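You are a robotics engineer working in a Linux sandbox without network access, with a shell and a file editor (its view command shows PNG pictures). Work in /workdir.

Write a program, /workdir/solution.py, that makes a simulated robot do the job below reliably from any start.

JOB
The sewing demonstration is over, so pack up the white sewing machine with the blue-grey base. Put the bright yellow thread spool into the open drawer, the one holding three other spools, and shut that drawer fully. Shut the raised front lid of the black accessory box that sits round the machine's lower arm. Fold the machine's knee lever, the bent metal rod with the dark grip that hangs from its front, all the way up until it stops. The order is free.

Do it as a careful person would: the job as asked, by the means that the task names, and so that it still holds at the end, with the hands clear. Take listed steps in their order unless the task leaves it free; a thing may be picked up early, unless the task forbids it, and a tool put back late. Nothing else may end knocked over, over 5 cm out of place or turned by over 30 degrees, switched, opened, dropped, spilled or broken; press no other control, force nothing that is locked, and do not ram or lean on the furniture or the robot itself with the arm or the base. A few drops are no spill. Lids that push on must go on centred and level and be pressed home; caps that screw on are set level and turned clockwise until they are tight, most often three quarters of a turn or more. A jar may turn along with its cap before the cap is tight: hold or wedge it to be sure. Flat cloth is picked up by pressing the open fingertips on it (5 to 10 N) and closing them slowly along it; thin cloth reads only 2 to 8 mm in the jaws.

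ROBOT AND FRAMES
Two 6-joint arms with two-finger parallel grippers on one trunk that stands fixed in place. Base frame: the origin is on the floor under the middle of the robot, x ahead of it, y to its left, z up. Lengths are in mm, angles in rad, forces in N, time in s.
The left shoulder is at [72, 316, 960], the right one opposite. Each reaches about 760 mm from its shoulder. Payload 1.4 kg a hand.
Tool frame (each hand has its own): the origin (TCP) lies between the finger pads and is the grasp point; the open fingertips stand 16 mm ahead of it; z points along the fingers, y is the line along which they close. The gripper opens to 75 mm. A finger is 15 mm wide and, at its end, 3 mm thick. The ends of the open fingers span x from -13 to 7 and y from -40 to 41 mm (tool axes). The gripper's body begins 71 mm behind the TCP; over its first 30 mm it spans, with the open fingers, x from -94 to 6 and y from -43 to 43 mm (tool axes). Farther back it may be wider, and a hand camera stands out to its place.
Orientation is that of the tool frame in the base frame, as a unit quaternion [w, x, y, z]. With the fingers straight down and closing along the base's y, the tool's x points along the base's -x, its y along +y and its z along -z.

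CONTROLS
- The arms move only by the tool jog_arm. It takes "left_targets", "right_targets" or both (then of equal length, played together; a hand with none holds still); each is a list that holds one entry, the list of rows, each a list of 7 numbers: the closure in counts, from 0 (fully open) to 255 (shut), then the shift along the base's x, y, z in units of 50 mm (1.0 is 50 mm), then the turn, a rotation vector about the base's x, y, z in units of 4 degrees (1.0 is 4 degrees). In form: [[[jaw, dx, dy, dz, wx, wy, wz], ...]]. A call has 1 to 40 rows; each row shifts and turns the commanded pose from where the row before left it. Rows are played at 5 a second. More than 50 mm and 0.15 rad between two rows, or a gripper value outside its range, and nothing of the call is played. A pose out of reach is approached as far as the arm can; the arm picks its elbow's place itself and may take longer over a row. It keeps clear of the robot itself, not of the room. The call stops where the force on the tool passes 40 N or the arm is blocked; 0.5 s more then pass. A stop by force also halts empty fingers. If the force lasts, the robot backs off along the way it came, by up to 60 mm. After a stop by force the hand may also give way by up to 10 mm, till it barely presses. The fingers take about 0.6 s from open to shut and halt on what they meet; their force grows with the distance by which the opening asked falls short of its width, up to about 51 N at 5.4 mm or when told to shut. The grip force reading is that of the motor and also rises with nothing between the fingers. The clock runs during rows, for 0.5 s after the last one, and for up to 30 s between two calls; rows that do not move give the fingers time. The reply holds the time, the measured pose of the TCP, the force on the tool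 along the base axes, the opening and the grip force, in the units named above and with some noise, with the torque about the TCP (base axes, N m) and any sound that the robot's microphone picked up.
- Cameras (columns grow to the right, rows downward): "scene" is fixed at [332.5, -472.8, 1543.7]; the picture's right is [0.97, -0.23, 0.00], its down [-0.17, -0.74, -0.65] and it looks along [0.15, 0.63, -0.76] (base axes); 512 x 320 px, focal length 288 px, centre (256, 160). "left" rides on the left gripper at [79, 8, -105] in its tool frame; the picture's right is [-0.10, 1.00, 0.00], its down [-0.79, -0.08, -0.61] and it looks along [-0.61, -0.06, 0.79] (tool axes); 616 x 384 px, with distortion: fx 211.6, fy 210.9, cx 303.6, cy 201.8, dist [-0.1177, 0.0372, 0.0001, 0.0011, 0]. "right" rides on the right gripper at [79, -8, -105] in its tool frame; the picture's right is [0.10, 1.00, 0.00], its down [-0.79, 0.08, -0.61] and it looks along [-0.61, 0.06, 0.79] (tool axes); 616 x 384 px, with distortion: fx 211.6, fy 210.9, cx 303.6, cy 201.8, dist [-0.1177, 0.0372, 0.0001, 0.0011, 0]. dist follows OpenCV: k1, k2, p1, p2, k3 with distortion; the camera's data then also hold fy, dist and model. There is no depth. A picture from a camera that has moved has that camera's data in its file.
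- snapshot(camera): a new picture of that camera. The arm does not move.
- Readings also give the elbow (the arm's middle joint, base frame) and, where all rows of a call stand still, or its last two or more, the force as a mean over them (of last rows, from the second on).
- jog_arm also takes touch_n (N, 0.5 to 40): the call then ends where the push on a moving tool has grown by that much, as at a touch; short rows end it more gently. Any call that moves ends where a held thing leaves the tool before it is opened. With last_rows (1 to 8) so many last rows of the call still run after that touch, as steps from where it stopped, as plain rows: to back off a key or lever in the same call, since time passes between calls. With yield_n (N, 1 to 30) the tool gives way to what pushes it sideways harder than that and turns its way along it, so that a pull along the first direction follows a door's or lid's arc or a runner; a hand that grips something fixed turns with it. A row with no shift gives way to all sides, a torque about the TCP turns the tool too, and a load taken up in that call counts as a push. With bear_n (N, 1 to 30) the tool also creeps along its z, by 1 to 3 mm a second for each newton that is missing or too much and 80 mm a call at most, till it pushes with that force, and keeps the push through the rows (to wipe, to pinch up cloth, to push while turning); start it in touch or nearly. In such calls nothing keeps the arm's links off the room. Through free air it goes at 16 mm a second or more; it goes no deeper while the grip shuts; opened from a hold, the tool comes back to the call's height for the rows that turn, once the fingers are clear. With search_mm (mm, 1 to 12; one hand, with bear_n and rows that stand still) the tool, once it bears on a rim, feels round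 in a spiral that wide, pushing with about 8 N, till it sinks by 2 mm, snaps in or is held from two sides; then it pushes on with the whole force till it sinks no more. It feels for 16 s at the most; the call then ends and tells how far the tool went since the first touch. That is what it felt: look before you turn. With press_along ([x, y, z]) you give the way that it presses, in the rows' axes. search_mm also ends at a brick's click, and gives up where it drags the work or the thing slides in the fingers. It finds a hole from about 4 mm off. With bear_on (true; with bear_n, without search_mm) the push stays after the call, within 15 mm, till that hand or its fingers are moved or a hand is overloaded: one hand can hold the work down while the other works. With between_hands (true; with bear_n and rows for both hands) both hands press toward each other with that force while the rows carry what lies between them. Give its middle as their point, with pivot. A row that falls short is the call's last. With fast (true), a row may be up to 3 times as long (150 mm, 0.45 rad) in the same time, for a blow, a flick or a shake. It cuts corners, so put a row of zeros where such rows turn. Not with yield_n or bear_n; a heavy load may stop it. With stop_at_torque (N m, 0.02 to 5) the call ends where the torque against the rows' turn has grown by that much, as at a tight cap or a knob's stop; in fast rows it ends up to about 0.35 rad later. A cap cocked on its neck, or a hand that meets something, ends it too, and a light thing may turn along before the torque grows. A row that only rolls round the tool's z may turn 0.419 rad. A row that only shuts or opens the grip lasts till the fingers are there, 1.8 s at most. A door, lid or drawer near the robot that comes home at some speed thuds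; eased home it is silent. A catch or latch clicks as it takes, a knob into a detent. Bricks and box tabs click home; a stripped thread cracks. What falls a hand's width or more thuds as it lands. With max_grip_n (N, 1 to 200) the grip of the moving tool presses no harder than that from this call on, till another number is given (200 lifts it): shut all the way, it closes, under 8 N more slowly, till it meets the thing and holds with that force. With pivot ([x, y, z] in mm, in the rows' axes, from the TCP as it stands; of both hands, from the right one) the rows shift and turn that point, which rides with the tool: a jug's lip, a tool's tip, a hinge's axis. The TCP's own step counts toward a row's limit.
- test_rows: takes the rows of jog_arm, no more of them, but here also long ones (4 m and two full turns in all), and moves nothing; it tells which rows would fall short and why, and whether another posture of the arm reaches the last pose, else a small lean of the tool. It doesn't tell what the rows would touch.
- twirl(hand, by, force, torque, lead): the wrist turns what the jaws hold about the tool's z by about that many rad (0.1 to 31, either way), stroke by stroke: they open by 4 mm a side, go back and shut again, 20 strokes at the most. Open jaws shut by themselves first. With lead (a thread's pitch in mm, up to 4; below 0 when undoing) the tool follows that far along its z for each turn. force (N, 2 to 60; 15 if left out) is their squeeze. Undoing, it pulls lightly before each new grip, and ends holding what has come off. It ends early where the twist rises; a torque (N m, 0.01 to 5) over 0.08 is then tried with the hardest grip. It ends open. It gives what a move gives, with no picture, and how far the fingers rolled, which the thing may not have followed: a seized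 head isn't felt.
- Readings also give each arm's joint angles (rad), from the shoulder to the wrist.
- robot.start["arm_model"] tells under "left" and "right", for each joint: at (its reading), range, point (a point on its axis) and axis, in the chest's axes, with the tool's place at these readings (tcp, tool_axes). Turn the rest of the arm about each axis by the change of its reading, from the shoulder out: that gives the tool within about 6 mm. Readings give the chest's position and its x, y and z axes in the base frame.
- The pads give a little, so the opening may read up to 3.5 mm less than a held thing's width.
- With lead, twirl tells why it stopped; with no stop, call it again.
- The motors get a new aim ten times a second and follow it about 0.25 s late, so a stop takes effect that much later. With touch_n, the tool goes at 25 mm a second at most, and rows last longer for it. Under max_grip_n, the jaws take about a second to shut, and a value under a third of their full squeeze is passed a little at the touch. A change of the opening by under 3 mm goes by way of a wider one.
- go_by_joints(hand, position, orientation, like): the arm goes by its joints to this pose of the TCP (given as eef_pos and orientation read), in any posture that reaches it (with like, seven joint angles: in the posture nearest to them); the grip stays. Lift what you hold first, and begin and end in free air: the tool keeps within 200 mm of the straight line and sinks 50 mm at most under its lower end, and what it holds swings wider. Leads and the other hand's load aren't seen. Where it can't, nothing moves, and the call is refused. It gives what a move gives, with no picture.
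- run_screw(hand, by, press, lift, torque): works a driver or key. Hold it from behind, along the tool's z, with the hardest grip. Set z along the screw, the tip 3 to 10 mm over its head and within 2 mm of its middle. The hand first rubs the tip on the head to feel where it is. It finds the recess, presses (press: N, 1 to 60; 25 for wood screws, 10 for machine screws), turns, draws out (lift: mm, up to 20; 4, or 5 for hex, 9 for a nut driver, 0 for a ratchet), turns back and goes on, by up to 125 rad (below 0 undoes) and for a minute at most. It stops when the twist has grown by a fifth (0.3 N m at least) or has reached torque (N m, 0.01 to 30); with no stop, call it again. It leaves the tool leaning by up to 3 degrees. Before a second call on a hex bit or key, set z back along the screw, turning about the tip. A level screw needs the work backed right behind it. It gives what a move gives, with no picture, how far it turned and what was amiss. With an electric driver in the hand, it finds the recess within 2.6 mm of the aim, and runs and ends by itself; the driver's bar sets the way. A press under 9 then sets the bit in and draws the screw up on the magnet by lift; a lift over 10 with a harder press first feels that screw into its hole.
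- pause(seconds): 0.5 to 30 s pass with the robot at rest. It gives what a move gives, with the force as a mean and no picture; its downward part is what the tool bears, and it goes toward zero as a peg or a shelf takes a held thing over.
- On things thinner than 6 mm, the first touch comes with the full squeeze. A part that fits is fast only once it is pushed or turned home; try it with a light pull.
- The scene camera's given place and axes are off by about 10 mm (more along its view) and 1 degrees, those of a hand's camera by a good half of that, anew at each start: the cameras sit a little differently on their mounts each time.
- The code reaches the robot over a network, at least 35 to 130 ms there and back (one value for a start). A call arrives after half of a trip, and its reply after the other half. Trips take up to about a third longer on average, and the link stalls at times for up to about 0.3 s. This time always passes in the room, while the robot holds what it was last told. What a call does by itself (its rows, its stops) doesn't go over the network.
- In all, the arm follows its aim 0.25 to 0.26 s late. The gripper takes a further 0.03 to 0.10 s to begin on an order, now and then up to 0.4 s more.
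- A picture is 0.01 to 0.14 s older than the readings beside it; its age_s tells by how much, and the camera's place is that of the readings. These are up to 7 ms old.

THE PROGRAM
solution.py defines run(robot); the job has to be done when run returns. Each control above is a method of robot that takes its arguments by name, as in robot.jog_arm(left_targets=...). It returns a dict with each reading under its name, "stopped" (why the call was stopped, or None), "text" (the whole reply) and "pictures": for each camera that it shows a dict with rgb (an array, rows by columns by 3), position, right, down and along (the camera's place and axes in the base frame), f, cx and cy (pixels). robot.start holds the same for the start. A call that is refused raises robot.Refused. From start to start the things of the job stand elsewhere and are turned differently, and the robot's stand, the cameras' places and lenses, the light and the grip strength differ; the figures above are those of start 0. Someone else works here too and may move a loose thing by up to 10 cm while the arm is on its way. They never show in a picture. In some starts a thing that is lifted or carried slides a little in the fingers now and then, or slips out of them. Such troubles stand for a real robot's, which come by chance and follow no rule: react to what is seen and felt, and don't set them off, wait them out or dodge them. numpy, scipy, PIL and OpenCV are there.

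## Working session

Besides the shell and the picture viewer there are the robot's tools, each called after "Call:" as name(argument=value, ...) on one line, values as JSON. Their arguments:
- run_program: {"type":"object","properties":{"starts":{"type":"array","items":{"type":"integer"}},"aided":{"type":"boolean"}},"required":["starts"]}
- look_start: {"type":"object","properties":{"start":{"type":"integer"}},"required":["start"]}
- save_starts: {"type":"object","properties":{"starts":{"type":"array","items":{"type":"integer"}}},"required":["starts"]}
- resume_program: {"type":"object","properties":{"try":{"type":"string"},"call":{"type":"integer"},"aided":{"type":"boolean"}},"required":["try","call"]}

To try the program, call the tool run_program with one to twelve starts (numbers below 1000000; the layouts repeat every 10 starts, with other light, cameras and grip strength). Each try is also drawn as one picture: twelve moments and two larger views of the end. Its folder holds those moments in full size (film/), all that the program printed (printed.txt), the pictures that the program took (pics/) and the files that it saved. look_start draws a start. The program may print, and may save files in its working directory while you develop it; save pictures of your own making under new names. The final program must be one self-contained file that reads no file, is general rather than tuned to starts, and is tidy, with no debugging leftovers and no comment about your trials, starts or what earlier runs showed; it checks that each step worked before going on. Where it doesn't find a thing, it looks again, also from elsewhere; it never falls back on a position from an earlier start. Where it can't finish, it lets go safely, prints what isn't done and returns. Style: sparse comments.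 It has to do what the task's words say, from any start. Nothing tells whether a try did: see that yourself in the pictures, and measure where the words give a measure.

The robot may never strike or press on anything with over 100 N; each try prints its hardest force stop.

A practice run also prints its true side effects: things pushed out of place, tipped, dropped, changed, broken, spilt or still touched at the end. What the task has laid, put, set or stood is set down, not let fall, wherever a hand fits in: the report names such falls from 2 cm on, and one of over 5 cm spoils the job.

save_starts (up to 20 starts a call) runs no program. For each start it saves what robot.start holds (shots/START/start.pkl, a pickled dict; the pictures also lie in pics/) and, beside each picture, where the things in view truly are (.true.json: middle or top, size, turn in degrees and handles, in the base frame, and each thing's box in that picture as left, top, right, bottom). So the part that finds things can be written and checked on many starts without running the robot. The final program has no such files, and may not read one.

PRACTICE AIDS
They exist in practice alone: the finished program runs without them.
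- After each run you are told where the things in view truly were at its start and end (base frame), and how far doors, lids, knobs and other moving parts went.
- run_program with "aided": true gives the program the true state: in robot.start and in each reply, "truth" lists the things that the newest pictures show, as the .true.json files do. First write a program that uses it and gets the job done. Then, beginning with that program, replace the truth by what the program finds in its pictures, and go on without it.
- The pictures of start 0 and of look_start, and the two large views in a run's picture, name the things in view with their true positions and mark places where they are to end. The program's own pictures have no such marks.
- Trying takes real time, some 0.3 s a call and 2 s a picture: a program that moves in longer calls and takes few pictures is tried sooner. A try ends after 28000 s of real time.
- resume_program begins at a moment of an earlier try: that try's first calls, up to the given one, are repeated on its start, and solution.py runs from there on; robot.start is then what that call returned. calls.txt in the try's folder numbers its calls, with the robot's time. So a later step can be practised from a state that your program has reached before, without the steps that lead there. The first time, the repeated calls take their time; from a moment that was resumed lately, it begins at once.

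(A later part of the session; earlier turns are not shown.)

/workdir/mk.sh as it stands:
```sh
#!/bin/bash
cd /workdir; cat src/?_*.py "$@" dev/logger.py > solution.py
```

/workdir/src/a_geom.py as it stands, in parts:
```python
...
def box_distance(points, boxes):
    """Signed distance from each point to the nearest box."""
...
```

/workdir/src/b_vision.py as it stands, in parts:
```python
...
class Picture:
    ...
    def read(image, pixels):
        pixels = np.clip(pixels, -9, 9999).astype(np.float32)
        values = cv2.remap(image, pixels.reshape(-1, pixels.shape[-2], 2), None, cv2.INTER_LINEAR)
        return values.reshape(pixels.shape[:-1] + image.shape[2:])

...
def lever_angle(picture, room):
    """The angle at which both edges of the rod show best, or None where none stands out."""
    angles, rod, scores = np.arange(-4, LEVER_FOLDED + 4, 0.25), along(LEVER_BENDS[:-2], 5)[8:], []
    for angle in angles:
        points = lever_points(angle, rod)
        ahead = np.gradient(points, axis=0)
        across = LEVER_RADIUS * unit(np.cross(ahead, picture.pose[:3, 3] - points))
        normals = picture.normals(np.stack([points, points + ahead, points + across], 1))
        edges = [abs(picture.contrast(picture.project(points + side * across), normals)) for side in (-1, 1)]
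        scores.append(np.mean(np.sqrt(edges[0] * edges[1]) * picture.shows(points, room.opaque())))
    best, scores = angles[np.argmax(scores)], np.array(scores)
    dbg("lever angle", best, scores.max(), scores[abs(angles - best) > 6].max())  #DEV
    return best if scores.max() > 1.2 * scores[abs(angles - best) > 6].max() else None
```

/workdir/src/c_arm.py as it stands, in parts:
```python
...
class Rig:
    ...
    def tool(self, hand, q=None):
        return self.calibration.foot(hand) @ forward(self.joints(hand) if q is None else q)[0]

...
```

```bash
cd /workdir && cat src/c_arm.py
```

```text
# ---------------------------------------------------------------- room, arms and planning

# Camera place, the point that it looks at and its roll, for the left hand.
CALIBRATION_VIEWS = [((-300, 170, 1060), (-20, 0, 770), 0), ((-200, 30, 1100), (-20, -60, 770), 35),
                     ((-330, 40, 960), (-20, 40, 740), -25), ((-170, 90, 1020), (-30, 30, 740), 0)]


class Room:
    """What is known of the parts that move."""

    def __init__(self):
        self.drawer = 0.0       # pushed in by so much; None while that is unsure
        self.lid = LID_RAISED
        self.lever = 0.0
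        self.spool = None

    def marks(self, eye):
        marks = edge_marks(FIXED_EDGES, eye)
        if self.drawer is None:
            return marks
        return np.vstack([marks, edge_marks(DRAWER_EDGES, eye, self.drawer)])

    def drawer_boxes(self):
        if self.drawer is None:
            return [(-168, 4, -169, 169, 622, 752)]
        return slid(DRAWER_FRONT + DRAWER_TRAY + DRAWER_CONTENTS, self.drawer)

    def lid_boxes(self):
        return [(46, 70, *LID_SPAN, 856, 896)] if self.lid > 45 else []

    def opaque(self):
        return FURNITURE + MACHINE + [ACCESSORY_BOX] + self.lid_boxes() + self.drawer_boxes()

    def surfaces(self):
        """What the spool may rest on."""
        return [MAT, (-19, 400, -500, 400, 775, TABLE_TOP), (-560, -19, -600, -305, 776, TABLE_TOP),
                slid(DRAWER_TRAY, self.drawer or 0)[-1]]

    def boxes(self, spool=True):
        boxes = self.opaque() + CLUTTER
        if spool and self.spool is not None:
            points = carry(self.spool, SPOOL)
            boxes.append(np.stack([points.min(0), points.max(0)], 1).ravel())
        return boxes


def rod_distance(points, angle):
    """Distance to the knee lever; the angle may differ from one set of points to the next."""
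    local = (points - LEVER_PIVOT) @ about(Y, np.radians(angle))
    nearest = np.full(local.shape[:-1], 99.0)
    close = abs(local[..., 1]) < 110
    local = local[close]
    gaps = []
    for start, end in zip(LEVER_BENDS, LEVER_BENDS[1:]):
        share = np.clip((local - start) @ (end - start) / ((end - start) ** 2).sum(), 0, 1)
        gaps.append(np.linalg.norm(local - start - share[:, None] * (end - start), axis=-1))
    gaps[-1] = gaps[-1] - 7
    nearest[close] = np.min(gaps, 0) - LEVER_RADIUS
    return nearest


def given_pose(data):
    axes = np.transpose([data["right"], data["down"], data["along"]])
    return pose(Rotation.from_matrix(axes).as_matrix(), data["position"])


class Arm:
    """Drives one arm along joint paths, leading its joints by what their friction holds back."""

    REAL_JOINTS = [0, 1, 3, 4, 5, 6]
    FRICTION = np.radians([0.27, 0.47, 0.5, 0.55, 0.42, 0.35])

    def __init__(self, robot, hand):
        self.robot, self.hand = robot, hand
        model = robot.start["arm_model"][hand]
        mirror = np.sign(model["axis"][0][2])
        self.signs = np.array([mirror, 1, 1, 1, mirror, mirror])
        self.foot = pose(place=np.add(model["point"][0], robot.start["chest position"]))
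        self.limits = np.sort([self.convert(end) for end in np.transpose(model["range"])], 0)
        self.limits += [[0.03, 0.03, 0.32, 0.03, 0.03, 0.03], [-0.03] * 6]
        self.take(robot.start)
        self.command = self.read_pose()
        self.mount = np.linalg.inv(self.command) @ given_pose(robot.start["pictures"][hand])
        self.aim = self.joints.copy()
        self.jaws = FULL_OPENING
        self.load = None        # the held spool's pose in the tool frame
        self.adrift = False     # the commanded pose is only roughly known

    def convert(self, readings):
        middle = np.array([0, 0, 0, 0, np.pi / 2, 0])
        return (np.asarray(readings)[self.REAL_JOINTS] - middle) * self.signs + middle

    def take(self, reply):
        self.reply = reply
        self.joints = self.convert(reply[self.hand + "_joint angles"])
        self.opening = reply[self.hand + "_gripper_width"]
        self.force = np.array(reply.get(self.hand + "_mean force", reply[self.hand + "_wrist_force"]))

    def read_pose(self):
        axes = Rotation.from_quat(np.roll(self.reply[self.hand + "_orientation"], -1)).as_matrix()
        return pose(axes, self.reply[self.hand + "_eef_pos"])

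    def play(self, aims, stride, rest=1, **options):
        """Command the joint aims in turn, at most stride mm a row. False if it was stopped."""
        aims = np.vstack([self.aim, np.clip(aims, *self.limits)])
        fine = np.vstack([np.linspace(a, b, 12) for a, b in zip(aims, aims[1:])])
        tools = forward(fine)[0]
        spin = Rotation.from_matrix(tools[1:, :3, :3] @ tools[:-1, :3, :3].swapaxes(1, 2)).magnitude()
        shift = np.linalg.norm(np.diff(tools[:, :3, 3], axis=0), axis=1)
        way = np.r_[0, np.cumsum(np.maximum(shift, 280 * spin) + 1e-6)]
        stops = np.linspace(0, way[-1], int(way[-1] / stride) + 2)[1:]
        if stride > 12 and len(stops) > 1:
            stops = np.r_[stops[:-1], way[-1] - stops[0] * np.array([0.45, 0.15, 0])]
        steps = np.transpose([np.interp(stops, way, column) for column in fine.T])
        steps = np.vstack([steps] + [steps[-1]] * rest)
        closure = float(np.clip(255 * (1 - self.jaws / FULL_OPENING), 0, 255))
        for first in range(0, len(steps), 40):
            rows = []
            for self.aim in steps[first:first + 40]:
                target = self.foot @ forward(self.aim)[0]
                spin = Rotation.from_matrix(target[:3, :3] @ self.command[:3, :3].T).as_rotvec()
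                shift = target[:3, 3] - self.command[:3, 3]
                rows.append([closure, *np.r_[shift / 50, np.degrees(spin) / 4].round(6).tolist()])
                self.command = target
            self.take(self.robot.jog_arm(**{self.hand + "_targets": [rows]}, **options))
            if self.reply["stopped"] or "out of reach" in self.reply["text"]:
                self.command, self.aim, self.adrift = self.read_pose(), self.joints.copy(), True
            if self.reply["stopped"]:
                return False
        return True

    def anchor(self):
        """Make the commanded pose known again by commanding it outright."""
        orientation = np.roll(Rotation.from_matrix(self.command[:3, :3]).as_quat(), 1)
        try:
            self.take(self.robot.go_by_joints(
                hand=self.hand, position=self.command[:3, 3].tolist(), orientation=orientation.tolist(),
                like=list(self.reply[self.hand + "_joint angles"])))
            self.adrift = bool(self.reply["stopped"])
        except self.robot.Refused:
            pass

    def follow(self, path, stride):
        """Follow joint readings; each joint is led in the way that it moves."""
        moves = np.diff(np.vstack([self.joints, path]), axis=0)
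        lead = self.FRICTION * np.clip(moves / np.radians(0.15), -1, 1)
        return self.play(np.hstack([path - 0.8 * moves + lead, path + lead]).reshape(-1, 6), stride)

    def settle(self, goal, tolerance=1.5):
        for _ in range(4):
            miss = between(forward(self.joints)[0], forward(goal)[0])
            if np.linalg.norm(miss * [100, 100, 100, 1, 1, 1]) < tolerance:
                break
            error, held = goal - self.joints, self.aim - self.joints
            lead = np.sign(error) * np.clip(held * np.sign(error), 0.8 * self.FRICTION, 3 * self.FRICTION)
            self.play([np.where(abs(error) > np.radians(0.08), goal + lead, self.aim)], 8)

    def grip(self, opening, **options):
        self.jaws = opening
        self.play([self.aim], 8, rest=5, **options)


class Rig:
    """Both arms and the cameras, worked in the bench frame."""

    def __init__(self, robot):
        self.robot = robot
        self.rng = np.random.default_rng(0)
        self.arms = {hand: Arm(robot, hand) for hand in HANDS}
        self.room = Room()
        self.calibration = None
        self.calibrated = set()

    def joints(self, hand):
        return self.calibration.true_joints(hand, self.arms[hand].joints)

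    def tool(self, hand, q=None):
        return self.calibration.foot(hand) @ forward(self.joints(hand) if q is None else q)[0]

    def solve(self, hand, tools):
        """Joints for tool poses, and by how many mm each pose is beyond the arm."""
        q, spare = inverse(np.linalg.inv(self.calibration.foot(hand)) @ tools)
        low, high = self.arms[hand].limits + self.calibration.part(hand + " joints")
        beyond = np.maximum(np.maximum(low - q, q - high) + 0.02, 0).sum(-1)
        return q, np.maximum(2 - spare, 0) + 150 * beyond

    def heading(self, hand, place):
        way = np.asarray(place) - self.calibration.foot(hand)[:3, 3]
        return np.degrees(np.arctan2(way[..., 1], way[..., 0]))

    def balls(self, hand, q):
        """Centres and radii of balls that cover the arm, the gripper's motor and the camera."""
        foot = self.calibration.foot(hand)
        tool, joints = forward(q)
        shoulder, elbow, wrist, knuckle = np.moveaxis(joints, -2, 0)
        ahead = np.cross(about(Z, q[..., 0]) @ Y, unit(wrist - knuckle))
        arm = [knuckle, knuckle + 50 * ahead, wrist, (shoulder + elbow) / 2]
        arm += [wrist + share * (elbow - wrist) for share in (0.25, 0.5, 0.75, 1)]
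        camera = self.arms[hand].mount[:3, 3] + [6, 0, -8]
        on_tool = np.vstack([(-44, 0, -115), (-44, 0, -140), np.linspace(camera, (-10, 0, -120), 8)])
        centres = np.concatenate([np.stack(arm, -2), carry(tool, on_tool)], -2)
        return carry(foot, centres), np.array([40, 45, 45, 55, 55, 55, 55, 60, 45, 35, 19] + [7] * 7)

    def shape(self, hand, q, opening, load=None):
        parts = finger_points(opening) + [body_points()]
        if load is not None:
            parts.append(carry(load, SPOOL))
        skin = carry(self.tool(hand, q), np.vstack(parts))
        centres, radii = self.balls(hand, q)
        return np.concatenate([skin, centres], -2), np.r_[np.zeros(skin.shape[-2]), radii]

    def clearance(self, hand, q, opening, boxes, load=None, lever=None):
        points, radii = self.shape(hand, q, opening, load)
        lever = self.room.lever if lever is None else lever
        gap = np.minimum(box_distance(points, boxes), rod_distance(points, lever))
        centres, sizes = points[..., radii > 0, :], radii[radii > 0]
        centres = np.concatenate([centres, carry(self.tool(hand, q), PALM)], -2)
        sizes = np.r_[sizes, PALM_RADII]
        other = HANDS[hand == "left"]
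        others, other_sizes = self.balls(other, self.joints(other))
        others, other_sizes = np.vstack([others, carry(self.tool(other), PALM)]), np.r_[other_sizes, PALM_RADII]
        apart = np.linalg.norm(centres[..., None, :] - others, axis=-1) - other_sizes - 15
        own = box_distance(carry(np.linalg.inv(self.calibration.base()), centres), TRUNK)
        return np.minimum((gap - radii).min(-1), (np.minimum(apart.min(-1), own) - sizes).min(-1))

    def merit(self, hand, tools, opening, boxes, enough, **options):
        """Clearance of tool poses, up to what is enough, less a charge for being out of reach."""
        q, beyond = self.solve(hand, tools)
        value = np.zeros(beyond.shape)
        near = beyond < 25
        if near.any():
            value[near] = np.minimum(self.clearance(hand, q[near], opening, boxes, **options), enough)
        return value - 3 * beyond

    def drive(self, hand, path, stride, settle=False):
        arm = self.arms[hand]
        path = np.array([2 * q - self.calibration.true_joints(hand, q) for q in path])
        if not arm.follow(path, stride):
            raise Failed(f"the {hand} arm was stopped: {arm.reply['stopped']}")
        if settle:
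            arm.settle(path[-1])

    def line(self, hand, goal, stride=10, settle=True):
        start = self.tool(hand)
        step = between(start, goal)
        shares = np.linspace(0, 1, int(np.linalg.norm(step * [200, 200, 200, 1, 1, 1]) / 15) + 2)[1:]
        self.drive(hand, self.solve(hand, nudge(start, shares[:, None] * step))[0], stride, settle)

    def travel(self, hand, goal, stride=32, cost=None, settle=False):
        """Go to a tool pose through free air, by two points on the way where that is needed."""
        arm = self.arms[hand]
        if arm.adrift:
            arm.anchor()
        start, end = self.joints(hand), self.solve(hand, goal)[0]
        boxes, opening = self.room.boxes(), max(arm.opening, arm.jaws)

        def routes(detours, count):
            knots = np.linspace(start, end, 4) + np.pad(detours.reshape(-1, 2, 6), ((0, 0), (1, 1), (0, 0)))
            blend = np.maximum(1 - abs(np.linspace(0, 3, 3 * count + 1)[:, None] - np.arange(4)), 0)
            return blend @ knots

        def gaps(q):
            return self.clearance(hand, q, opening, boxes, arm.load)

        def score(detours):
            q = routes(detours, 6)
            beyond = np.maximum(np.maximum(arm.limits[0] - q, q - arm.limits[1]) + 0.05, 0).sum((1, 2))
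            value = -(np.maximum(30 - gaps(q), 0) ** 3).mean(1) / 100 - 300 * beyond
            value -= 10 * np.linalg.norm(np.diff(q, axis=1), axis=2).sum(1)
            return value - (cost(self.tool(hand, q)).mean(1) if cost else 0)

        detour = np.zeros(12)
        direct = gaps(routes(detour, 20))[0]
        ends = min(direct[0], direct[-1])
        if cost or direct.min() < min(25, ends - 1):
            for width in (0.25, 0.5, 0.9):
                detour, _ = search(score, [-width] * 12, [width] * 12, self.rng, 50, 9)
                if gaps(routes(detour, 20)).min() > min(8, ends - 3):
                    break
            else:
                raise Failed(f"no free way for the {hand} arm")
        self.drive(hand, routes(detour, 1)[0, 1:], stride, settle)

    def park(self, hand):
        outward = np.sign(self.arms[hand].foot[1, 3])
        q = np.array([[outward * swing, -0.35, 1.75, 1.3, np.pi / 2, 0] for swing in (0.5, 0.3, 0.1, 0.8)])
        gap = self.clearance(hand, q, FULL_OPENING, self.room.boxes())
        goal = q[np.minimum(gap, 50).argmax()]
        if abs(goal - self.joints(hand)).max() > 0.1:
            self.travel(hand, self.tool(hand, goal))

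    def snapshot(self, name):
        data = self.robot.snapshot(camera=name)["pictures"][name]
        if name == "scene":
            return Picture(name, data)
        return Picture(name, data, self.arms[name].joints, self.arms[name].opening)

    def look(self, name):
        picture = self.snapshot(name)
        picture.share = self.calibration.fit_bench(picture, self.room, self.rng)
        return picture

    def viewpoint(self, hand, eye, target, roll=0):
        """A tool pose that puts the camera near the eye with the target clear of the fingers."""
        def tools(p):
            way = np.asarray(target) - p[:, :3]
            lean = np.degrees(np.arctan2(np.hypot(way[:, 0], way[:, 1]), -way[:, 2])) - p[:, 3]
            axes = attitude(np.degrees(np.arctan2(way[:, 1], way[:, 0])), lean)
            axes = turn(unit(way) * np.radians(roll)) @ axes
            return pose(axes, p[:, :3] - axes @ self.arms[hand].mount[:3, 3])

        def score(p):
            return (self.merit(hand, tools(p), FULL_OPENING, self.room.boxes(), 45)
                    - 0.1 * np.linalg.norm(p[:, :3] - eye, axis=1) - 0.3 * abs(p[:, 3] - 20))

        best, value = search(score, [*np.subtract(eye, 250), 10], [*np.add(eye, 250), 30], self.rng, 100, 8)
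        return tools(best[None])[0], value

    def find_bench(self, picture):
        arm = self.arms.get(picture.name)
        mounts = {hand: arm.mount for hand, arm in self.arms.items()}
        mounts["scene"] = given_pose(self.robot.start["pictures"]["scene"])
        feet = {hand: arm.foot for hand, arm in self.arms.items()}
        camera = arm.foot @ forward(picture.joints)[0] @ arm.mount if arm else mounts["scene"]
        options = [Calibration(guess, feet, mounts) for guess in bench_guesses(picture, camera, self.rng)]
        shares = [option.fit_bench(picture, self.room, self.rng) for option in options]
        if max(shares) >= GOOD_SHARE:
            self.calibration = options[int(np.argmax(shares))]

    def locate(self):
        """Find the bench with any camera, raising the hands for other views if need be."""
        for lift in (0, 0.25, 0.25):
            for arm in self.arms.values() if lift else ():
                arm.follow(arm.joints - [[0, lift, 0, 0, 0, 0]], 20)
            for name in ("scene", *HANDS):
                self.find_bench(self.snapshot(name))
                if self.calibration:
                    return
        raise Failed("the sewing bench is nowhere to be seen")


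    def view(self, hand, eye, target, roll=0):
        self.travel(hand, self.viewpoint(hand, eye, target, roll)[0])

    def engage(self, hand):
        """Clear the other arm away; at first use, calibrate this one on views of the bench."""
        self.park(HANDS[hand == "left"])
        if hand in self.calibrated:
            return
        self.arms[hand].jaws = FULL_OPENING
        side = np.array([1, 1 if hand == "left" else -1, 1])
        for shift in (0, 40, -40):
            pictures = []
            for eye, target, roll in CALIBRATION_VIEWS:
                self.view(hand, side * eye + shift * Y, side * target, side[1] * roll)
                pictures.append(self.snapshot(hand))
            self.calibration.fit_fingers(pictures, self.rng)
            shares = [self.calibration.fit_bench(picture, self.room, self.rng) for picture in pictures]
            if np.median(shares) >= GOOD_SHARE:
                self.calibrated.add(hand)
                return
        raise Failed(f"the {hand} camera does not find the bench")

    def back_off(self, hand, distance=70):
        """Draw the hand away in a straight line, by the freest of a few ways."""
        arm, tool = self.arms[hand], self.tool(hand)
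        ways = unit(np.array([-tool[:3, 2], Z, -X, Z - tool[:3, 2], Z - X]))
        paths = moved(tool, ways, np.linspace(10, distance, 6))
        values = self.merit(hand, paths, arm.opening, self.room.boxes(), 80, load=arm.load)
        self.line(hand, paths[-1, (values.mean(0) + 4 * values.min(0)).argmax()], 12, settle=False)

    def press(self, hand, path, patience):
        """Push on by the path's steps until so many of them gain nothing; False if they all gain."""
        arm = self.arms[hand]
        places = [self.tool(hand)[:3, 3]]
        steps, ways = np.diff(self.solve(hand, path)[0], axis=0), unit(np.diff(path[:, :3, 3], axis=0))
        for step, way in zip(steps, ways):
            if not arm.play([arm.aim + step], 1.6, rest=2):
                return True
            places.append(self.tool(hand)[:3, 3])
            push = -way @ self.calibration.base()[:3, :3] @ arm.force
            dbg("press", places[-1], push)  #DEV
            if push > 25 or len(places) > patience and (places[-1] - places[-1 - patience]) @ way < 1.5:
                return True
        return False
```

```bash
cd /workdir && cat src/d_job.py; cat dev/logger.py
```

```text
# ---------------------------------------------------------------- the spool

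SEARCH_VIEWS = [((-150, 150, 1020), (30, 160, 830)), ((-150, -60, 1020), (20, -100, 830)),
                ((-130, 110, 900), (-60, -60, 650)), ((-130, -90, 900), (-60, 60, 650))]


def standing(spool):
    return abs(spool[2, 2]) > 0.8


def in_drawer(spool):
    return spool is not None and spool[2, 3] < DRAWER_FLOOR + 80


def holder(rig):
    return next((hand for hand, arm in rig.arms.items() if arm.load is not None), None)


def find_spool(rig):
    for hand in HANDS:
        rig.park(hand)
    spool = resting_spool(rig.look("scene"), rig.room, rig.rng)
    hand = min(HANDS, key=lambda hand: np.linalg.norm(rig.calibration.foot(hand)[:2, 3]))
    for eye, target in SEARCH_VIEWS:
        if spool is None:
            rig.engage(hand)
            rig.view(hand, eye, target)
            spool = resting_spool(rig.look(hand), rig.room, rig.rng)
    if spool is None:
        raise Failed("the yellow spool is nowhere to be seen")
    dbg("found", spool[:3, 3], spool[:3, 2])  #DEV
    rig.room.spool = spool


def sight_spool(rig, hand):
    """Update the spool's pose from the hand's camera; returns how far that is from the last one."""
    picture = rig.look(hand)
    seen = resting_spool(picture, rig.room, rig.rng)
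    before, rig.room.spool = rig.room.spool, seen
    if seen is None:
        raise Failed("the spool is not where it was")
    dbg("sight", seen[:3, 3], seen[:3, 2], picture.misfit)  #DEV
    swing = np.linalg.norm(np.cross(seen[:3, 2], before[:3, 2]))
    return np.linalg.norm(seen[:3, 3] - before[:3, 3]) + 20 * swing


def has_slid(rig, hand):
    """Check the hold by picture; if the spool has slid in the fingers, take that into account."""
    arm, picture = rig.arms[hand], rig.look(hand)
    tool = rig.tool(hand)
    seen = held_spool(picture, tool, arm.load, rig.rng)
    if arm.opening < 18 or seen is None:
        raise Failed("the spool is not in the fingers")
    before, now = (picture.project(carry(tool @ load, SPOOL)) for load in (arm.load, seen))
    slid = np.linalg.norm(now - before, axis=1).mean() > 4
    dbg("hold", between(np.eye(4), seen @ np.linalg.inv(arm.load))[[1, 3, 5]] * [57, 1, 1], arm.opening, picture.misfit, np.linalg.norm(now - before, axis=1).mean(), "SLID" * int(slid))  #DEV
    if slid:
        arm.load = seen
    return slid


def plan_grasp(rig, hand):
    spool, boxes = rig.room.spool, rig.room.boxes(spool=False)
    heading = rig.heading(hand, spool[:3, 3])
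    heights = [13, 8] if standing(spool) else [6, 6]

    def tools(p):
        axes = attitude(p[:, 0], p[:, 1])
        above = np.outer(np.interp(p[:, 1], [45, 75], heights), Z)
        return pose(axes, spool[:3, 3] + above - p[:, 2:] * axes[:, :, 2])

    def score(p):
        value = rig.merit(hand, backed(tools(p), [0, 35, 70]), FULL_OPENING, boxes, 12).min(1)
        value -= 0.1 * abs(p[:, 1] - 27) + 0.3 * p[:, 2] + 0.01 * abs(p[:, 0] - heading)
        if not standing(spool):
            skew = np.radians(p[:, 0]) - np.arctan2(spool[1, 2], spool[0, 2])
            value -= 12 * abs(np.sin(2 * skew)) + 3 * abs(np.sin(skew))
        return value

    best, value = search(score, [heading - 100, 0, 0], [heading + 100, 95, 8], rig.rng, 100, 10)
    dbg("grasp", hand, best, value)  #DEV
    return tools(best[None])[0], value


def plan_setting(rig, hand, load, region, level, rise, bonus=lambda places: 0):
    """Poses that lower the held spool on a free spot of the region, and their worth."""
    boxes = [box for box in rig.room.boxes(spool=False) if box[4] < 1100]
    others = [(*box[:5], box[5] + 10) for box in boxes if box[5] > level]
    heights = np.linspace(rise, 0, int(rise / 35) + 2)
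    held = carry(load, SPOOL)

    def tools(p):
        axes = attitude(*p[:, 2:5].T)
        place = np.c_[p[:, :2] - (axes @ load[:3, 3])[:, :2], level - (axes[:, 2] @ held.T).min(1)]
        return pose(axes[:, None], place[:, None] + heights[:, None] * (Z + p[:, 5:] * X)[:, None])

    def score(p):
        path = tools(p)
        spools = path @ load
        value = np.minimum(rig.merit(hand, path, np.ptp(held[:, 1]) + 5, boxes, 10).min(1),
                           box_distance(carry(spools, SPOOL), others).min((1, 2)) + 2)
        tilt = np.degrees(np.arccos(np.minimum(abs(spools[:, -1, 2, 2]), 1)))
        return value - np.interp(tilt, [0, 10, 20, 35, 60, 90], [0, 1, 4, 20, 20, 12]) + bonus(p[:, :2])

    headings = rig.heading(hand, [*np.mean(region, 0), 0]) + np.array([-70, 0, 70])
    best, value = max((search(score, [*region[0], heading - 45, -10, -25, -0.3],
                              [*region[1], heading + 45, 95, 25, 0.1], rig.rng, 70, 18)
                       for heading in headings), key=lambda option: option[1])
    dbg("setting", hand, best, value - bonus(best[:2]), "tilt", np.degrees(np.arccos((tools(best[None])[0, -1] @ load)[2, 2])))  #DEV
    return tools(best[None])[0], value - bonus(best[:2])


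def plan_stowing(rig, hand, load):
    return plan_setting(rig, hand, load, [(-82, -120), (-50, 30)], DRAWER_FLOOR, 195)


def plan_staging(rig, hand, load, stower):
    """Set the spool on the mat nearer to the hand that stows it, for a steeper grasp."""
    foot = rig.calibration.foot(stower)[:2, 3]
    return plan_setting(rig, hand, load, [(21, -90), (30, 230)], MAT_TOP, 20,
                        lambda places: -0.2 * np.linalg.norm(places - foot, axis=-1))


def pick_spool(rig, hand):
    arm, room = rig.arms[hand], rig.room
    rig.engage(hand)
    arm.jaws = FULL_OPENING
    for _ in range(4):
        grasp = plan_grasp(rig, hand)[0]
        if rig.solve(hand, grasp)[1] > 12:
            raise Failed("the spool is out of reach")
        offset = grasp[:3, 3] - room.spool[:3, 3]
        rig.travel(hand, backed(grasp, [70])[0])
        if sight_spool(rig, hand) < 7:
            break
    for distance in (35, 0):
        rig.line(hand, backed(pose(grasp[:3, :3], room.spool[:3, 3] + offset), [distance])[0])
        if sight_spool(rig, hand) > 14:
            raise Failed("the spool has moved")
    rig.line(hand, pose(grasp[:3, :3], room.spool[:3, 3] + offset))
    arm.grip(0, max_grip_n=30)
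    arm.load, room.spool = np.linalg.solve(rig.tool(hand), room.spool), None
    arm.load[1, 3] = 0
    rig.line(hand, moved(rig.tool(hand), Z, 18), 6, settle=False)
    has_slid(rig, hand)


def set_spool_down(rig, hand, plan, path):
    """Carry the spool low over mat and drawer, lower it till it rests and let go."""
    arm, room = rig.arms[hand], rig.room

    def exposure(tools):
        places = (tools @ arm.load)[..., :3, 3]
        safe = [(5, 60, -330, 290, 0, 2000), (-100, 20, -120, 120, 0, 2000)]
        return np.maximum(box_distance(places, safe), 0) + 0.3 * np.maximum(places[..., 2] - 860, 0)

    rig.travel(hand, path[0], 20, exposure)
    if has_slid(rig, hand):
        path = plan(rig, hand, arm.load)[0]
        rig.travel(hand, path[0], 20)
    for tool in path[:-2:2]:
        rig.line(hand, tool, 8)
        dbg("lower", tool[:3, 3], rig.tool(hand)[:3, 3] - tool[:3, 3], arm.force)  #DEV
        rig.look(hand)
    for tool in moved(path[-1], Z, [12, -1]):
        rig.line(hand, tool, 6)
        dbg("lower", tool[:3, 3], rig.tool(hand)[:3, 3] - tool[:3, 3], arm.force)  #DEV
    if rig.tool(hand)[2, 3] > path[-1, 2, 3] + 14:
        raise Failed("the hand is held up above the spool's place")
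    room.spool = rig.tool(hand) @ arm.load
    arm.grip(arm.opening + 11)
    arm.load = None
    rig.line(hand, moved(path[0], Z, 30), 8, settle=False)
    arm.grip(FULL_OPENING)
    picture = rig.look(hand)
    seen = resting_spool(picture, room, rig.rng)
    dbg("left at", room.spool[:3, 3], None if seen is None else (seen[:3, 3], seen[:3, 2]))  #DEV
    if seen is not None or not shows_spool_end(picture, room.spool):
        room.spool = seen


def stow_spool(rig):
    room = rig.room
    usual = np.linalg.inv(pose(attitude(0, 32), 13 * Z))
    worth = {hand: plan_stowing(rig, hand, usual)[1] for hand in HANDS}
    stower = max(worth, key=worth.get)
    able = {hand: worth[hand] > worth[stower] - 6 for hand in HANDS}
    for regrasps in range(4):
        hand = holder(rig)
        if hand is None:
            if room.spool is None:
                find_spool(rig)
            if in_drawer(room.spool):
                return
            hand = max(HANDS, key=lambda hand: plan_grasp(rig, hand)[1] + 6 * able[hand])
            pick_spool(rig, hand)
        plan, load = plan_stowing, rig.arms[hand].load
        path, value = plan(rig, hand, load)
        if not able[hand] or value < 0 and not regrasps and standing(rig.tool(hand) @ load):
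            plan = partial(plan_staging, stower=stower)
            path = plan(rig, hand, load)[0]
        set_spool_down(rig, hand, plan, path)
    raise Failed("no grasp lets the hand into the drawer")


# ---------------------------------------------------------------- drawer, lid and lever

def fingertips_at(axes, places):
    return pose(axes, places - FINGERTIP * axes[..., 2])


def reach(rig, hand, way):
    """How far the shut fingertips are in a direction."""
    return (carry(rig.tool(hand), FINGER[FINGER[:, 2] > 0]) @ way).max()


def best_hand(rig, score, low, high, count=80, rounds=8):
    """Engage the hand for which the search finds the best parameters; returns both."""
    options = {hand: search(partial(score, hand), low, high, rig.rng, count, rounds) for hand in HANDS}
    hand = max(HANDS, key=lambda hand: options[hand][1] + 3 * (hand in rig.calibrated))
    dbg("hand", hand, options)  #DEV
    if options[hand][1] < 0:
        raise Failed("neither hand gets there")
    rig.engage(hand)
    return hand, options[hand][0][None]


def shut_drawer(rig):
    shut = DRAWER_FACE + DRAWER_TRAVEL
    depths = [DRAWER_FACE - 45, DRAWER_FACE + 20, shut - 70, shut - 14, shut]
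    boxes = FURNITURE + MACHINE + CLUTTER

    def tools(p):
        places = np.pad(p[:, None, :2], ((0, 0), (0, 0), (1, 0))) + np.outer(depths, X)
        return fingertips_at(attitude(p[:, 2], p[:, 3])[:, None], places)

    def score(hand, p):
        value = rig.merit(hand, tools(p), 0, boxes, 22).min(1)
        value -= rig.solve(hand, moved(tools(p)[:, -1], X, 30))[1]
        return value - 0.02 * abs(p[:, 0]) - 0.1 * abs(p[:, 2])

    hand, best = best_hand(rig, score, [-120, 655, -40, 68], [120, 685, 40, 95])
    path = tools(best)[0]
    rig.arms[hand].jaws = 0
    rig.travel(hand, path[0])
    rig.look(hand)
    rig.room.drawer = None
    if in_drawer(rig.room.spool):
        rig.room.spool = None
    rig.line(hand, path[-2], 8, settle=False)
    rig.line(hand, path[-1], 2, settle=False)
    stalled = rig.press(hand, moved(path[-1], X, np.arange(0, 55, 3)), 4)
    gap = shut - reach(rig, hand, X)
    dbg("drawer gap", gap)  #DEV
    rig.line(hand, path[1], 12, settle=False)
    if gap > 7 or not stalled:
        rig.line(hand, path[0], 12, settle=False)
        raise Failed(f"the drawer stands about {gap:.0f} mm open")
    rig.room.drawer = DRAWER_TRAVEL


def shut_lid(rig):
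    arc = lid_points([LID_RAISED, LID_RAISED, 80, 60, 40, 20, 0],
                     [22, 22, 23, 24, 25, 25, 24], [50, 16, 9, 8, 9, 11, 14])
    boxes = FURNITURE + MACHINE[2:] + CLUTTER + rig.room.drawer_boxes()

    def tools(p):
        return fingertips_at(attitude(p[:, 0], p[:, 1])[:, None], arc - 3 * Y)

    def score(hand, p):
        value = rig.merit(hand, tools(p), 0, boxes, 20).min(1)
        value -= rig.solve(hand, moved(tools(p)[:, -1], X - Z, 12))[1]
        return value - 0.05 * abs(p[:, 0]) - 0.05 * abs(p[:, 1] - 55)

    hand, best = best_hand(rig, score, [-60, 35], [60, 80])
    path = tools(best)[0]
    rig.arms[hand].jaws = 0
    rig.travel(hand, path[0])
    rig.look(hand)
    lid_looks_raised(rig.look(hand))  #DEV
    rig.line(hand, path[1])
    rig.drive(hand, rig.solve(hand, path[2:])[0], 2)
    rig.press(hand, moved(path[-1], -Z, np.arange(0, 28, 3)), 2)
    gap = -reach(rig, hand, -Z) - LID_TOP
    dbg("lid gap", gap)  #DEV
    for way in (45 * Z - 20 * X, -70 * X):
        rig.line(hand, moved(rig.tool(hand), way, 1), 12, settle=False)
    if lid_looks_raised(rig.look(hand)) or gap > 7:
        raise Failed("the lid is still up")
    rig.room.lid = 0


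def sight_lever(rig, hand):
    """Measure the lever's angle from the side; it stays as believed where no view tells."""
    for eye in ((-230, 0, 1030), (-150, 40, 950), (-320, -20, 920)):
        rig.view(hand, eye, lever_points(rig.room.lever)[3:6].mean(0))
        angle = lever_angle(rig.look(hand), rig.room)
        if angle is not None:
            rig.room.lever = float(np.clip(angle, 0, LEVER_FOLDED))
            return


def fold_lever(rig):
    room, opening = rig.room, 56
    rod, boxes = along(LEVER_BENDS[2:], 2)[:-17], room.boxes()
    angles = np.linspace(room.lever, LEVER_FOLDED, 17)

    def tools(p, angles):
        """p: the place on the rod, the swing round it and its change, the pitch and its change."""
        index = np.minimum(p[:, 0] * len(rod), len(rod) - 2).astype(int)
        down = rod[index + 1] - rod[index]
        slope = np.arctan2(-down[:, 0], -down[:, 2])[:, None] + np.radians(angles)
        swing, pitch = (p[:, k, None] + p[:, k + 1, None] * angles / LEVER_FOLDED for k in (1, 3))
        places = LEVER_PIVOT + (about(Y, np.radians(angles)) @ rod[index][:, None, :, None])[..., 0]
        return pose(about(Y, slope) @ attitude(swing, pitch), places) @ pose(place=4 * Z)

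    def score(hand, p):
        held = tools(p, angles[::4])
        path = np.concatenate([backed(held[:, 0], [55]), held, backed(held[:, -1], [55])], 1)
        value = np.min([rig.merit(hand, path[:, k], opening, boxes, 14, lever=angle)
                        for k, angle in enumerate(np.pad(angles[::4], 1, "edge"))], 0)
        value -= rig.solve(hand, tools(p, angles[-1:] + 8))[1][:, 0]
        return value - 0.08 * abs(p[:, 2]) - 0.02 * abs(p[:, 4]) + p[:, 0]

    hand, best = best_hand(rig, score, [0, -100, -40, 30, -100], [1, 100, 40, 130, 30], 150, 14)
    arm, path = rig.arms[hand], tools(best, angles)[0]
    arm.jaws = opening
    sight_lever(rig, hand)
    if abs(room.lever - angles[0]) > 2.5:
        raise Failed("the lever is not where it was")
    rig.travel(hand, backed(path[0], [55])[0])
    rig.line(hand, path[0])
    arm.grip(0, max_grip_n=20)
    dbg("rod", arm.opening)  #DEV
    if arm.opening < 4:
        raise Failed("the fingers missed the lever")
    for k in range(1, len(path), 4):
        rig.drive(hand, rig.solve(hand, path[k:k + 4])[0], 8)
        room.lever = angles[k + 3]
    onward = unit(np.cross(Y, path[-1, :3, 3] - LEVER_PIVOT))
    stalled = rig.press(hand, moved(path[-1], onward, np.arange(0, 90, 4)), 4)
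    arm.grip(opening)
    rig.line(hand, backed(path[-1], [55])[0], settle=False)
    sight_lever(rig, hand)
    if room.lever < LEVER_FOLDED - 2.5 or not stalled:
        raise Failed("the lever is not at its stop")


# ---------------------------------------------------------------- the job

def get_clear(rig):
    """After a failed step: let go of anything but the spool and draw the hands out of tight places."""
    for hand, arm in rig.arms.items():
        if arm.opening < 18:
            arm.load = None
        if arm.load is None and arm.jaws == 0 and arm.opening > 4:
            arm.grip(arm.opening + 25)
        if rig.clearance(hand, rig.joints(hand), FULL_OPENING, rig.room.boxes()) < 60:
            rig.back_off(hand, 200 if hand_in_drawer(rig, hand) else 70)


def hand_in_drawer(rig, hand):
    return box_distance(rig.tool(hand)[None, :3, 3], [(-120, 0, -150, 150, 600, 800)])[0] < 0 == rig.room.drawer


def put_back(rig):
    hand = holder(rig)
    if hand:
        plan = partial(plan_staging, stower=hand)
        set_spool_down(rig, hand, plan, plan(rig, hand, rig.arms[hand].load)[0])


def park_both(rig):
    for hand in HANDS:
        rig.park(hand)


def attempt(rig, name, step, tries):
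    dbg("STEP", name)  #DEV
    for left in reversed(range(tries)):
        try:
            return step(rig)
        except (Failed, rig.robot.Refused) as error:
            dbg("FAILED", error)  #DEV
            if not left:
                print(f"Not done: {name} ({error}).")
            with suppress(Failed, rig.robot.Refused):
                get_clear(rig)


def run(robot):
    rig = Rig(robot)
    try:
        rig.locate()
        for hand in HANDS:
            rig.back_off(hand)
    except (Failed, robot.Refused) as error:
        print(f"Not done: spool, drawer, lid and knee lever ({error}).")
        return
    rig.arms["left"].adrift = True  #DEV
    attempt(rig, "putting the spool into the drawer", stow_spool, 6)
    attempt(rig, "setting the spool down", put_back, 2)
    if not holder(rig):
        attempt(rig, "shutting the drawer", shut_drawer, 3)
        attempt(rig, "shutting the lid", shut_lid, 3)
        attempt(rig, "folding the knee lever", fold_lever, 4)
    attempt(rig, "drawing the hands clear", park_both, 2)


import pickle, time, traceback
np.set_printoptions(precision=1, suppress=True, linewidth=170)
_log = []
_out = open("dbg.txt", "w")
def dbg(*a):
    print(len([e for e in _log if e[0] != "note"]), *a, file=_out, flush=True)
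def note(tag, data):
    _log.append(("note", tag, pickle.loads(pickle.dumps(data))))
class _Proxy:
    def __init__(self, robot):
        self.r, self.start, self.Refused = robot, robot.start, robot.Refused
    def __getattr__(self, name):
        def call(**k):
            r = getattr(self.r, name)(**k)
            _log.append((name, k, r))
            extra = {a: b for a, b in r.items() if a not in ("text", "t", "pictures", "truth", "taken", "stopped") and not a.startswith(("left_", "right_", "chest", "left joints", "right joints"))}
            if r.get("stopped") or extra: dbg("   !!", r.get("t"), r.get("stopped"), extra)
            return r
        return call
_fit_bench = Calibration.fit_bench
def _fb(self, picture, room, rng):
    before = self.camera(picture)
    share = _fit_bench(self, picture, room, rng)
    d = between(before, picture.pose)
    dbg("   look", picture.name, round(float(share), 2), "moved", np.degrees(d[:3]), d[3:])
    note("pic", dict(name=picture.name, rgb=picture.rgb.astype(np.uint8), pose=picture.pose, before=before, share=share, joints=picture.joints, opening=picture.opening, room=dict(vars(room)), mount=self.mount(picture.name) if picture.name in HANDS else None))
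    return share
Calibration.fit_bench = _fb
_run = run
def run(robot):
    t = time.process_time()
    try:
        _run(_Proxy(robot))
    except Exception:
        print(traceback.format_exc()[-900:])
    dbg("cpu", time.process_time() - t)
    pickle.dump((robot.start, _log), open("log.pkl", "wb"))
```

```bash
cd /workdir && sed -i 's/scores.max() > 1.2 \* scores/scores.max() > 1.5 * scores/' src/b_vision.py && python - <<'E'
import re
s=open('src/d_job.py').read()
s=s.replace("""    return box_distance(rig.tool(hand)[None, :3, 3], [(-120, 0, -150, 150, 600, 800)])[0] < 0 == rig.room.drawer
""","""    depth = -box_distance(rig.tool(hand)[:3, 3], [(-120, 0, -150, 150, 600, 800)])
    return rig.room.drawer == 0 and depth > 0
""")
open('src/d_job.py','w').write(s)
E
./mk.sh; python -c "
exec(open('src/a_geom.py').read())
print(box_distance(np.array([0,0,700.]),[(-120, 10, -150, 150, 600, 800)]))"
```

```text
-10.0
```

Call:
run_program(starts=[5,2,4])

```text
start 5: the program ran to its end; ended at 430 s after 257 calls; force stops 3, the hardest at 40 N; side effects: none; picture: runs/008_start5/film.png
truly, at the start (base frame, mm): thread spool middle [753.0, 12.0, 833.0], turned -90.0 degrees; notions drawer top [720.0, -219.0, 634.0], turned -90.0 degrees; notions drawer middle [716.0, -219.0, 665.0], slid to 150.0 (shut 0.0, open 270.0); accessory box front lid middle [777.0, -199.0, 875.0], turned to 100.0 degrees (shut 0.0, open 100.0); folding knee lever arm middle [751.0, -422.0, 851.0], turned to -0.0 degrees (shut 0.0, open 80.0); knee lever middle [606.0, -422.0, 657.0], turned to -0.0 degrees (shut 0.0, open 12.0); pencil middle [620.0, -230.0, 638.0], turned -87.0 degrees; tape measure middle [670.0, -130.0, 667.0], turned -80.0 degrees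; button thread spool middle [710.0, -262.0, 656.0], turned -90.0 degrees; button thread spool middle [700.0, -210.0, 656.0], turned -90.0 degrees; blind stitch box middle [784.0, 355.0, 912.0], turned -90.0 degrees; blind stitch box lid middle [784.0, 355.0, 917.0], turned -90.0 degrees; buttonhole kit box lid middle [782.0, 387.0, 864.0], turned -90.0 degrees; button thread spool middle [720.0, -314.0, 656.0], turned -90.0 degrees; buttonhole kit box middle [782.0, 387.0, 859.0], turned -90.0 degrees; full bobbin middle [804.0, -209.0, 836.0], turned -90.0 degrees
truly, at the end (base frame, mm): thread spool middle [796.0, -301.0, 659.0], turned -146.0 degrees; notions drawer top [870.0, -219.0, 634.0], turned -90.0 degrees; notions drawer middle [866.0, -219.0, 665.0], slid to -0.0 (shut 0.0, open 270.0); accessory box front lid middle [806.0, -196.0, 863.0], turned to -0.0 degrees (shut 0.0, open 100.0); folding knee lever arm middle [785.0, -420.0, 893.0], turned to 80.0 degrees (shut 0.0, open 80.0); knee lever middle [569.0, -419.0, 1001.0], turned to -0.0 degrees (shut 0.0, open 12.0)
truly, parts that move: notions drawer slides from 0 (shut) to 270 (open) mm: 150 at the start, -0 to 150.8 on the way, -0 at the end; accessory box front lid turns from 0 (shut) to 100 (open) degrees: 100 at the start, -0 to 100 on the way, -0 at the end; folding knee lever arm turns from 0 (shut) to 80 (open) degrees: -0 at the start, -0 to 80 on the way, 80 at the end; knee lever turns from 0 (shut) to 12 (open) degrees: -0 at the start, -0 to -0 on the way, -0 at the end; stitch width slider slides from 0 (shut) to 62 (open) mm: 0 at the start, 0 to 0 on the way, 0 at the end; stitch length lever turns from 0 (shut) to 56 (open) degrees: 0 at the start, 0 to 0.1 on the way,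 0.1 at the end; hand wheel turns from 0 (shut) to 360 (open) degrees: 0 at the start, 0 to 0 on the way, 0 at the end; bobbin cover lid turns from 0 (shut) to 110 (open) degrees: -0 at the start, -0 to -0 on the way, -0 at the end

start 2: the program ran to its end; ended at 455 s after 231 calls; force stops 0; side effects: none; picture: runs/008_start2/film.png
truly, at the start (base frame, mm): thread spool middle [699.0, 173.0, 833.0], turned 154.0 degrees; notions drawer top [670.0, 31.0, 634.0], turned -90.0 degrees; notions drawer middle [666.0, 31.0, 665.0], slid to 150.0 (shut 0.0, open 270.0); accessory box front lid middle [727.0, 51.0, 875.0], turned to 100.0 degrees (shut 0.0, open 100.0); folding knee lever arm middle [701.0, -172.0, 851.0], turned to -0.0 degrees (shut 0.0, open 80.0); knee lever middle [556.0, -172.0, 657.0], turned to -0.0 degrees (shut 0.0, open 12.0); leather strap middle [580.0, -565.0, 801.0], turned -86.0 degrees; repair ticket middle [734.0, -385.0, 801.0], its own corners [[682.0, -353.0, 800.0], [687.0, -423.0, 800.0], [787.0, -416.0, 800.0], [782.0, -346.0, 800.0]], 100% lying open; tape measure middle [620.0, 120.0, 667.0], turned -80.0 degrees; leather strap middle [575.0, -625.0, 801.0], turned -95.0 degrees; leather offcut middle [795.0, 215.0, 812.0], turned -90.0 degrees; pencil middle [570.0, 20.0, 638.0], turned -87.0 degrees; leather patch middle [796.0, 213.0, 809.0], turned -90.0 degrees; full bobbin middle [754.0, 91.0, 835.0], turned -90.0 degrees; full bobbin middle [710.0, -578.0, 809.0], turned -90.0 degrees; button thread spool middle [670.0, -64.0, 656.0], turned -90.0 degrees
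truly, at the end (base frame, mm): notions drawer middle [816.0, 31.0, 665.0], slid to -0.0 (shut 0.0, open 270.0); accessory box front lid middle [754.0, 53.0, 863.0], turned to -0.0 degrees (shut 0.0, open 100.0); folding knee lever arm middle [733.0, -171.0, 893.0], turned to 80.0 degrees (shut 0.0, open 80.0); knee lever middle [517.0, -168.0, 1001.0], turned to -0.0 degrees (shut 0.0, open 12.0)
truly, parts that move: notions drawer slides from 0 (shut) to 270 (open) mm: 150 at the start, -0 to 154.3 on the way, -0 at the end; accessory box front lid turns from 0 (shut) to 100 (open) degrees: 100 at the start, -0 to 100 on the way, -0 at the end; folding knee lever arm turns from 0 (shut) to 80 (open) degrees: -0 at the start, -0 to 80 on the way, 80 at the end; knee lever turns from 0 (shut) to 12 (open) degrees: -0 at the start, -0 to -0 on the way, -0 at the end; clutch knob turns from 0 (shut) to 60 (open) degrees: 0 at the start, 0 to 0 on the way, 0 at the end; hand wheel turns from 0 (shut) to 360 (open) degrees: 0 at the start, 0 to 0 on the way, 0 at the end; stitch length lever turns from 0 (shut) to 56 (open) degrees: 0 at the start, 0 to 0.1 on the way, 0.1 at the end; stitch width slider slides from 0 (shut) to 62 (open) mm: 0 at the start, 0 to 0 on the way, 0 at the end

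start 4: the program ran to its end; ended at 254 s after 121 calls; force stops 0; side effects: none; picture: runs/008_start4/film.png
truly, at the start (base frame, mm): thread spool middle [556.0, 130.0, 833.0], turned 55.0 degrees; notions drawer top [593.0, 71.0, 634.0], turned -45.0 degrees; notions drawer middle [590.0, 68.0, 665.0], slid to 150.0 (shut 0.0, open 270.0); accessory box front lid middle [619.0, 126.0, 875.0], turned to 100.0 degrees (shut 0.0, open 100.0); folding knee lever arm middle [758.0, -51.0, 851.0], turned to -0.0 degrees (shut 0.0, open 80.0); safety glasses middle [460.0, 423.0, 818.0], turned -142.0 degrees; leather offcut middle [552.0, 290.0, 812.0], turned -45.0 degrees; lamp holder middle [387.0, 518.0, 850.0], turned -45.0 degrees; blind stitch box lid middle [233.0, 523.0, 917.0], turned -45.0 degrees; leather patch middle [554.0, 289.0, 809.0], turned -45.0 degrees; buttonhole kit box lid middle [209.0, 544.0, 864.0], turned -45.0 degrees; socket holder middle [538.0, 518.0, 812.0], turned -45.0 degrees; wrench socket middle [541.0, 550.0, 824.0], turned -45.0 degrees; tape measure middle [495.0, 99.0, 667.0], turned -35.0 degrees; presser foot middle [659.0, 219.0, 918.0], slid to -0.0 (shut 0.0, open 12.0); wrench socket middle [553.0, 562.0, 824.0], turned -45.0 degrees
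truly, at the end (base frame, mm): notions drawer middle [696.0, 175.0, 665.0], slid to -0.0 (shut 0.0, open 270.0); accessory box front lid middle [639.0, 145.0, 863.0], turned to -0.0 degrees (shut 0.0, open 100.0); folding knee lever arm middle [779.0, -26.0, 893.0], turned to 80.0 degrees (shut 0.0, open 80.0); blind stitch box lid middle [233.0, 523.0, 917.0], turned -45.0 degrees; buttonhole kit box lid middle [209.0, 544.0, 864.0], turned -45.0 degrees; lamp holder middle [387.0, 518.0, 850.0], turned -45.0 degrees; safety glasses middle [460.0, 423.0, 818.0], turned -142.0 degrees; sealed foot pack middle [441.0, 679.0, 891.0], turned -45.0 degrees; divided tub middle [74.0, 711.0, 872.0], turned -45.0 degrees; clamp lamp shade middle [510.0, 344.0, 1264.0], turned to 0.0 degrees (shut -30.0, open 30.0); wrench socket middle [495.0, 503.0, 824.0], turned -45.0 degrees; small parts bag middle [276.0, 774.0, 880.0]; open polythene bag middle [461.0, 697.0, 890.0]; wrench socket middle [523.0, 475.0, 824.0], turned -45.0 degrees; wrench socket middle [521.0, 501.0, 824.0], turned -45.0 degrees; wrench socket middle [518.0, 527.0, 824.0], turned -45.0 degrees
truly, parts that move: notions drawer slides from 0 (shut) to 270 (open) mm: 150 at the start, -0 to 150.1 on the way, -0 at the end; accessory box front lid turns from 0 (shut) to 100 (open) degrees: 100 at the start, -0 to 100 on the way, -0 at the end; folding knee lever arm turns from 0 (shut) to 80 (open) degrees: -0 at the start, -0 to 80 on the way, 80 at the end; presser foot slides from 0 (shut) to 12 (open) mm: -0 at the start, -0 to -0 on the way, -0 at the end; knee lever turns from 0 (shut) to 12 (open) degrees: -0 at the start, -0 to -0 on the way, -0 at the end; stitch width slider slides from 0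 (shut) to 62 (open) mm: 0 at the start, 0 to 0 on the way, 0 at the end; bobbin cover lid turns from 0 (shut) to 110 (open) degrees: -0 at the start, -0 to -0 on the way, -0 at the end; stitch length lever turns from 0 (shut) to 56 (open) degrees: 0 at the start, 0 to 0.1 on the way, 0.1 at the end
```

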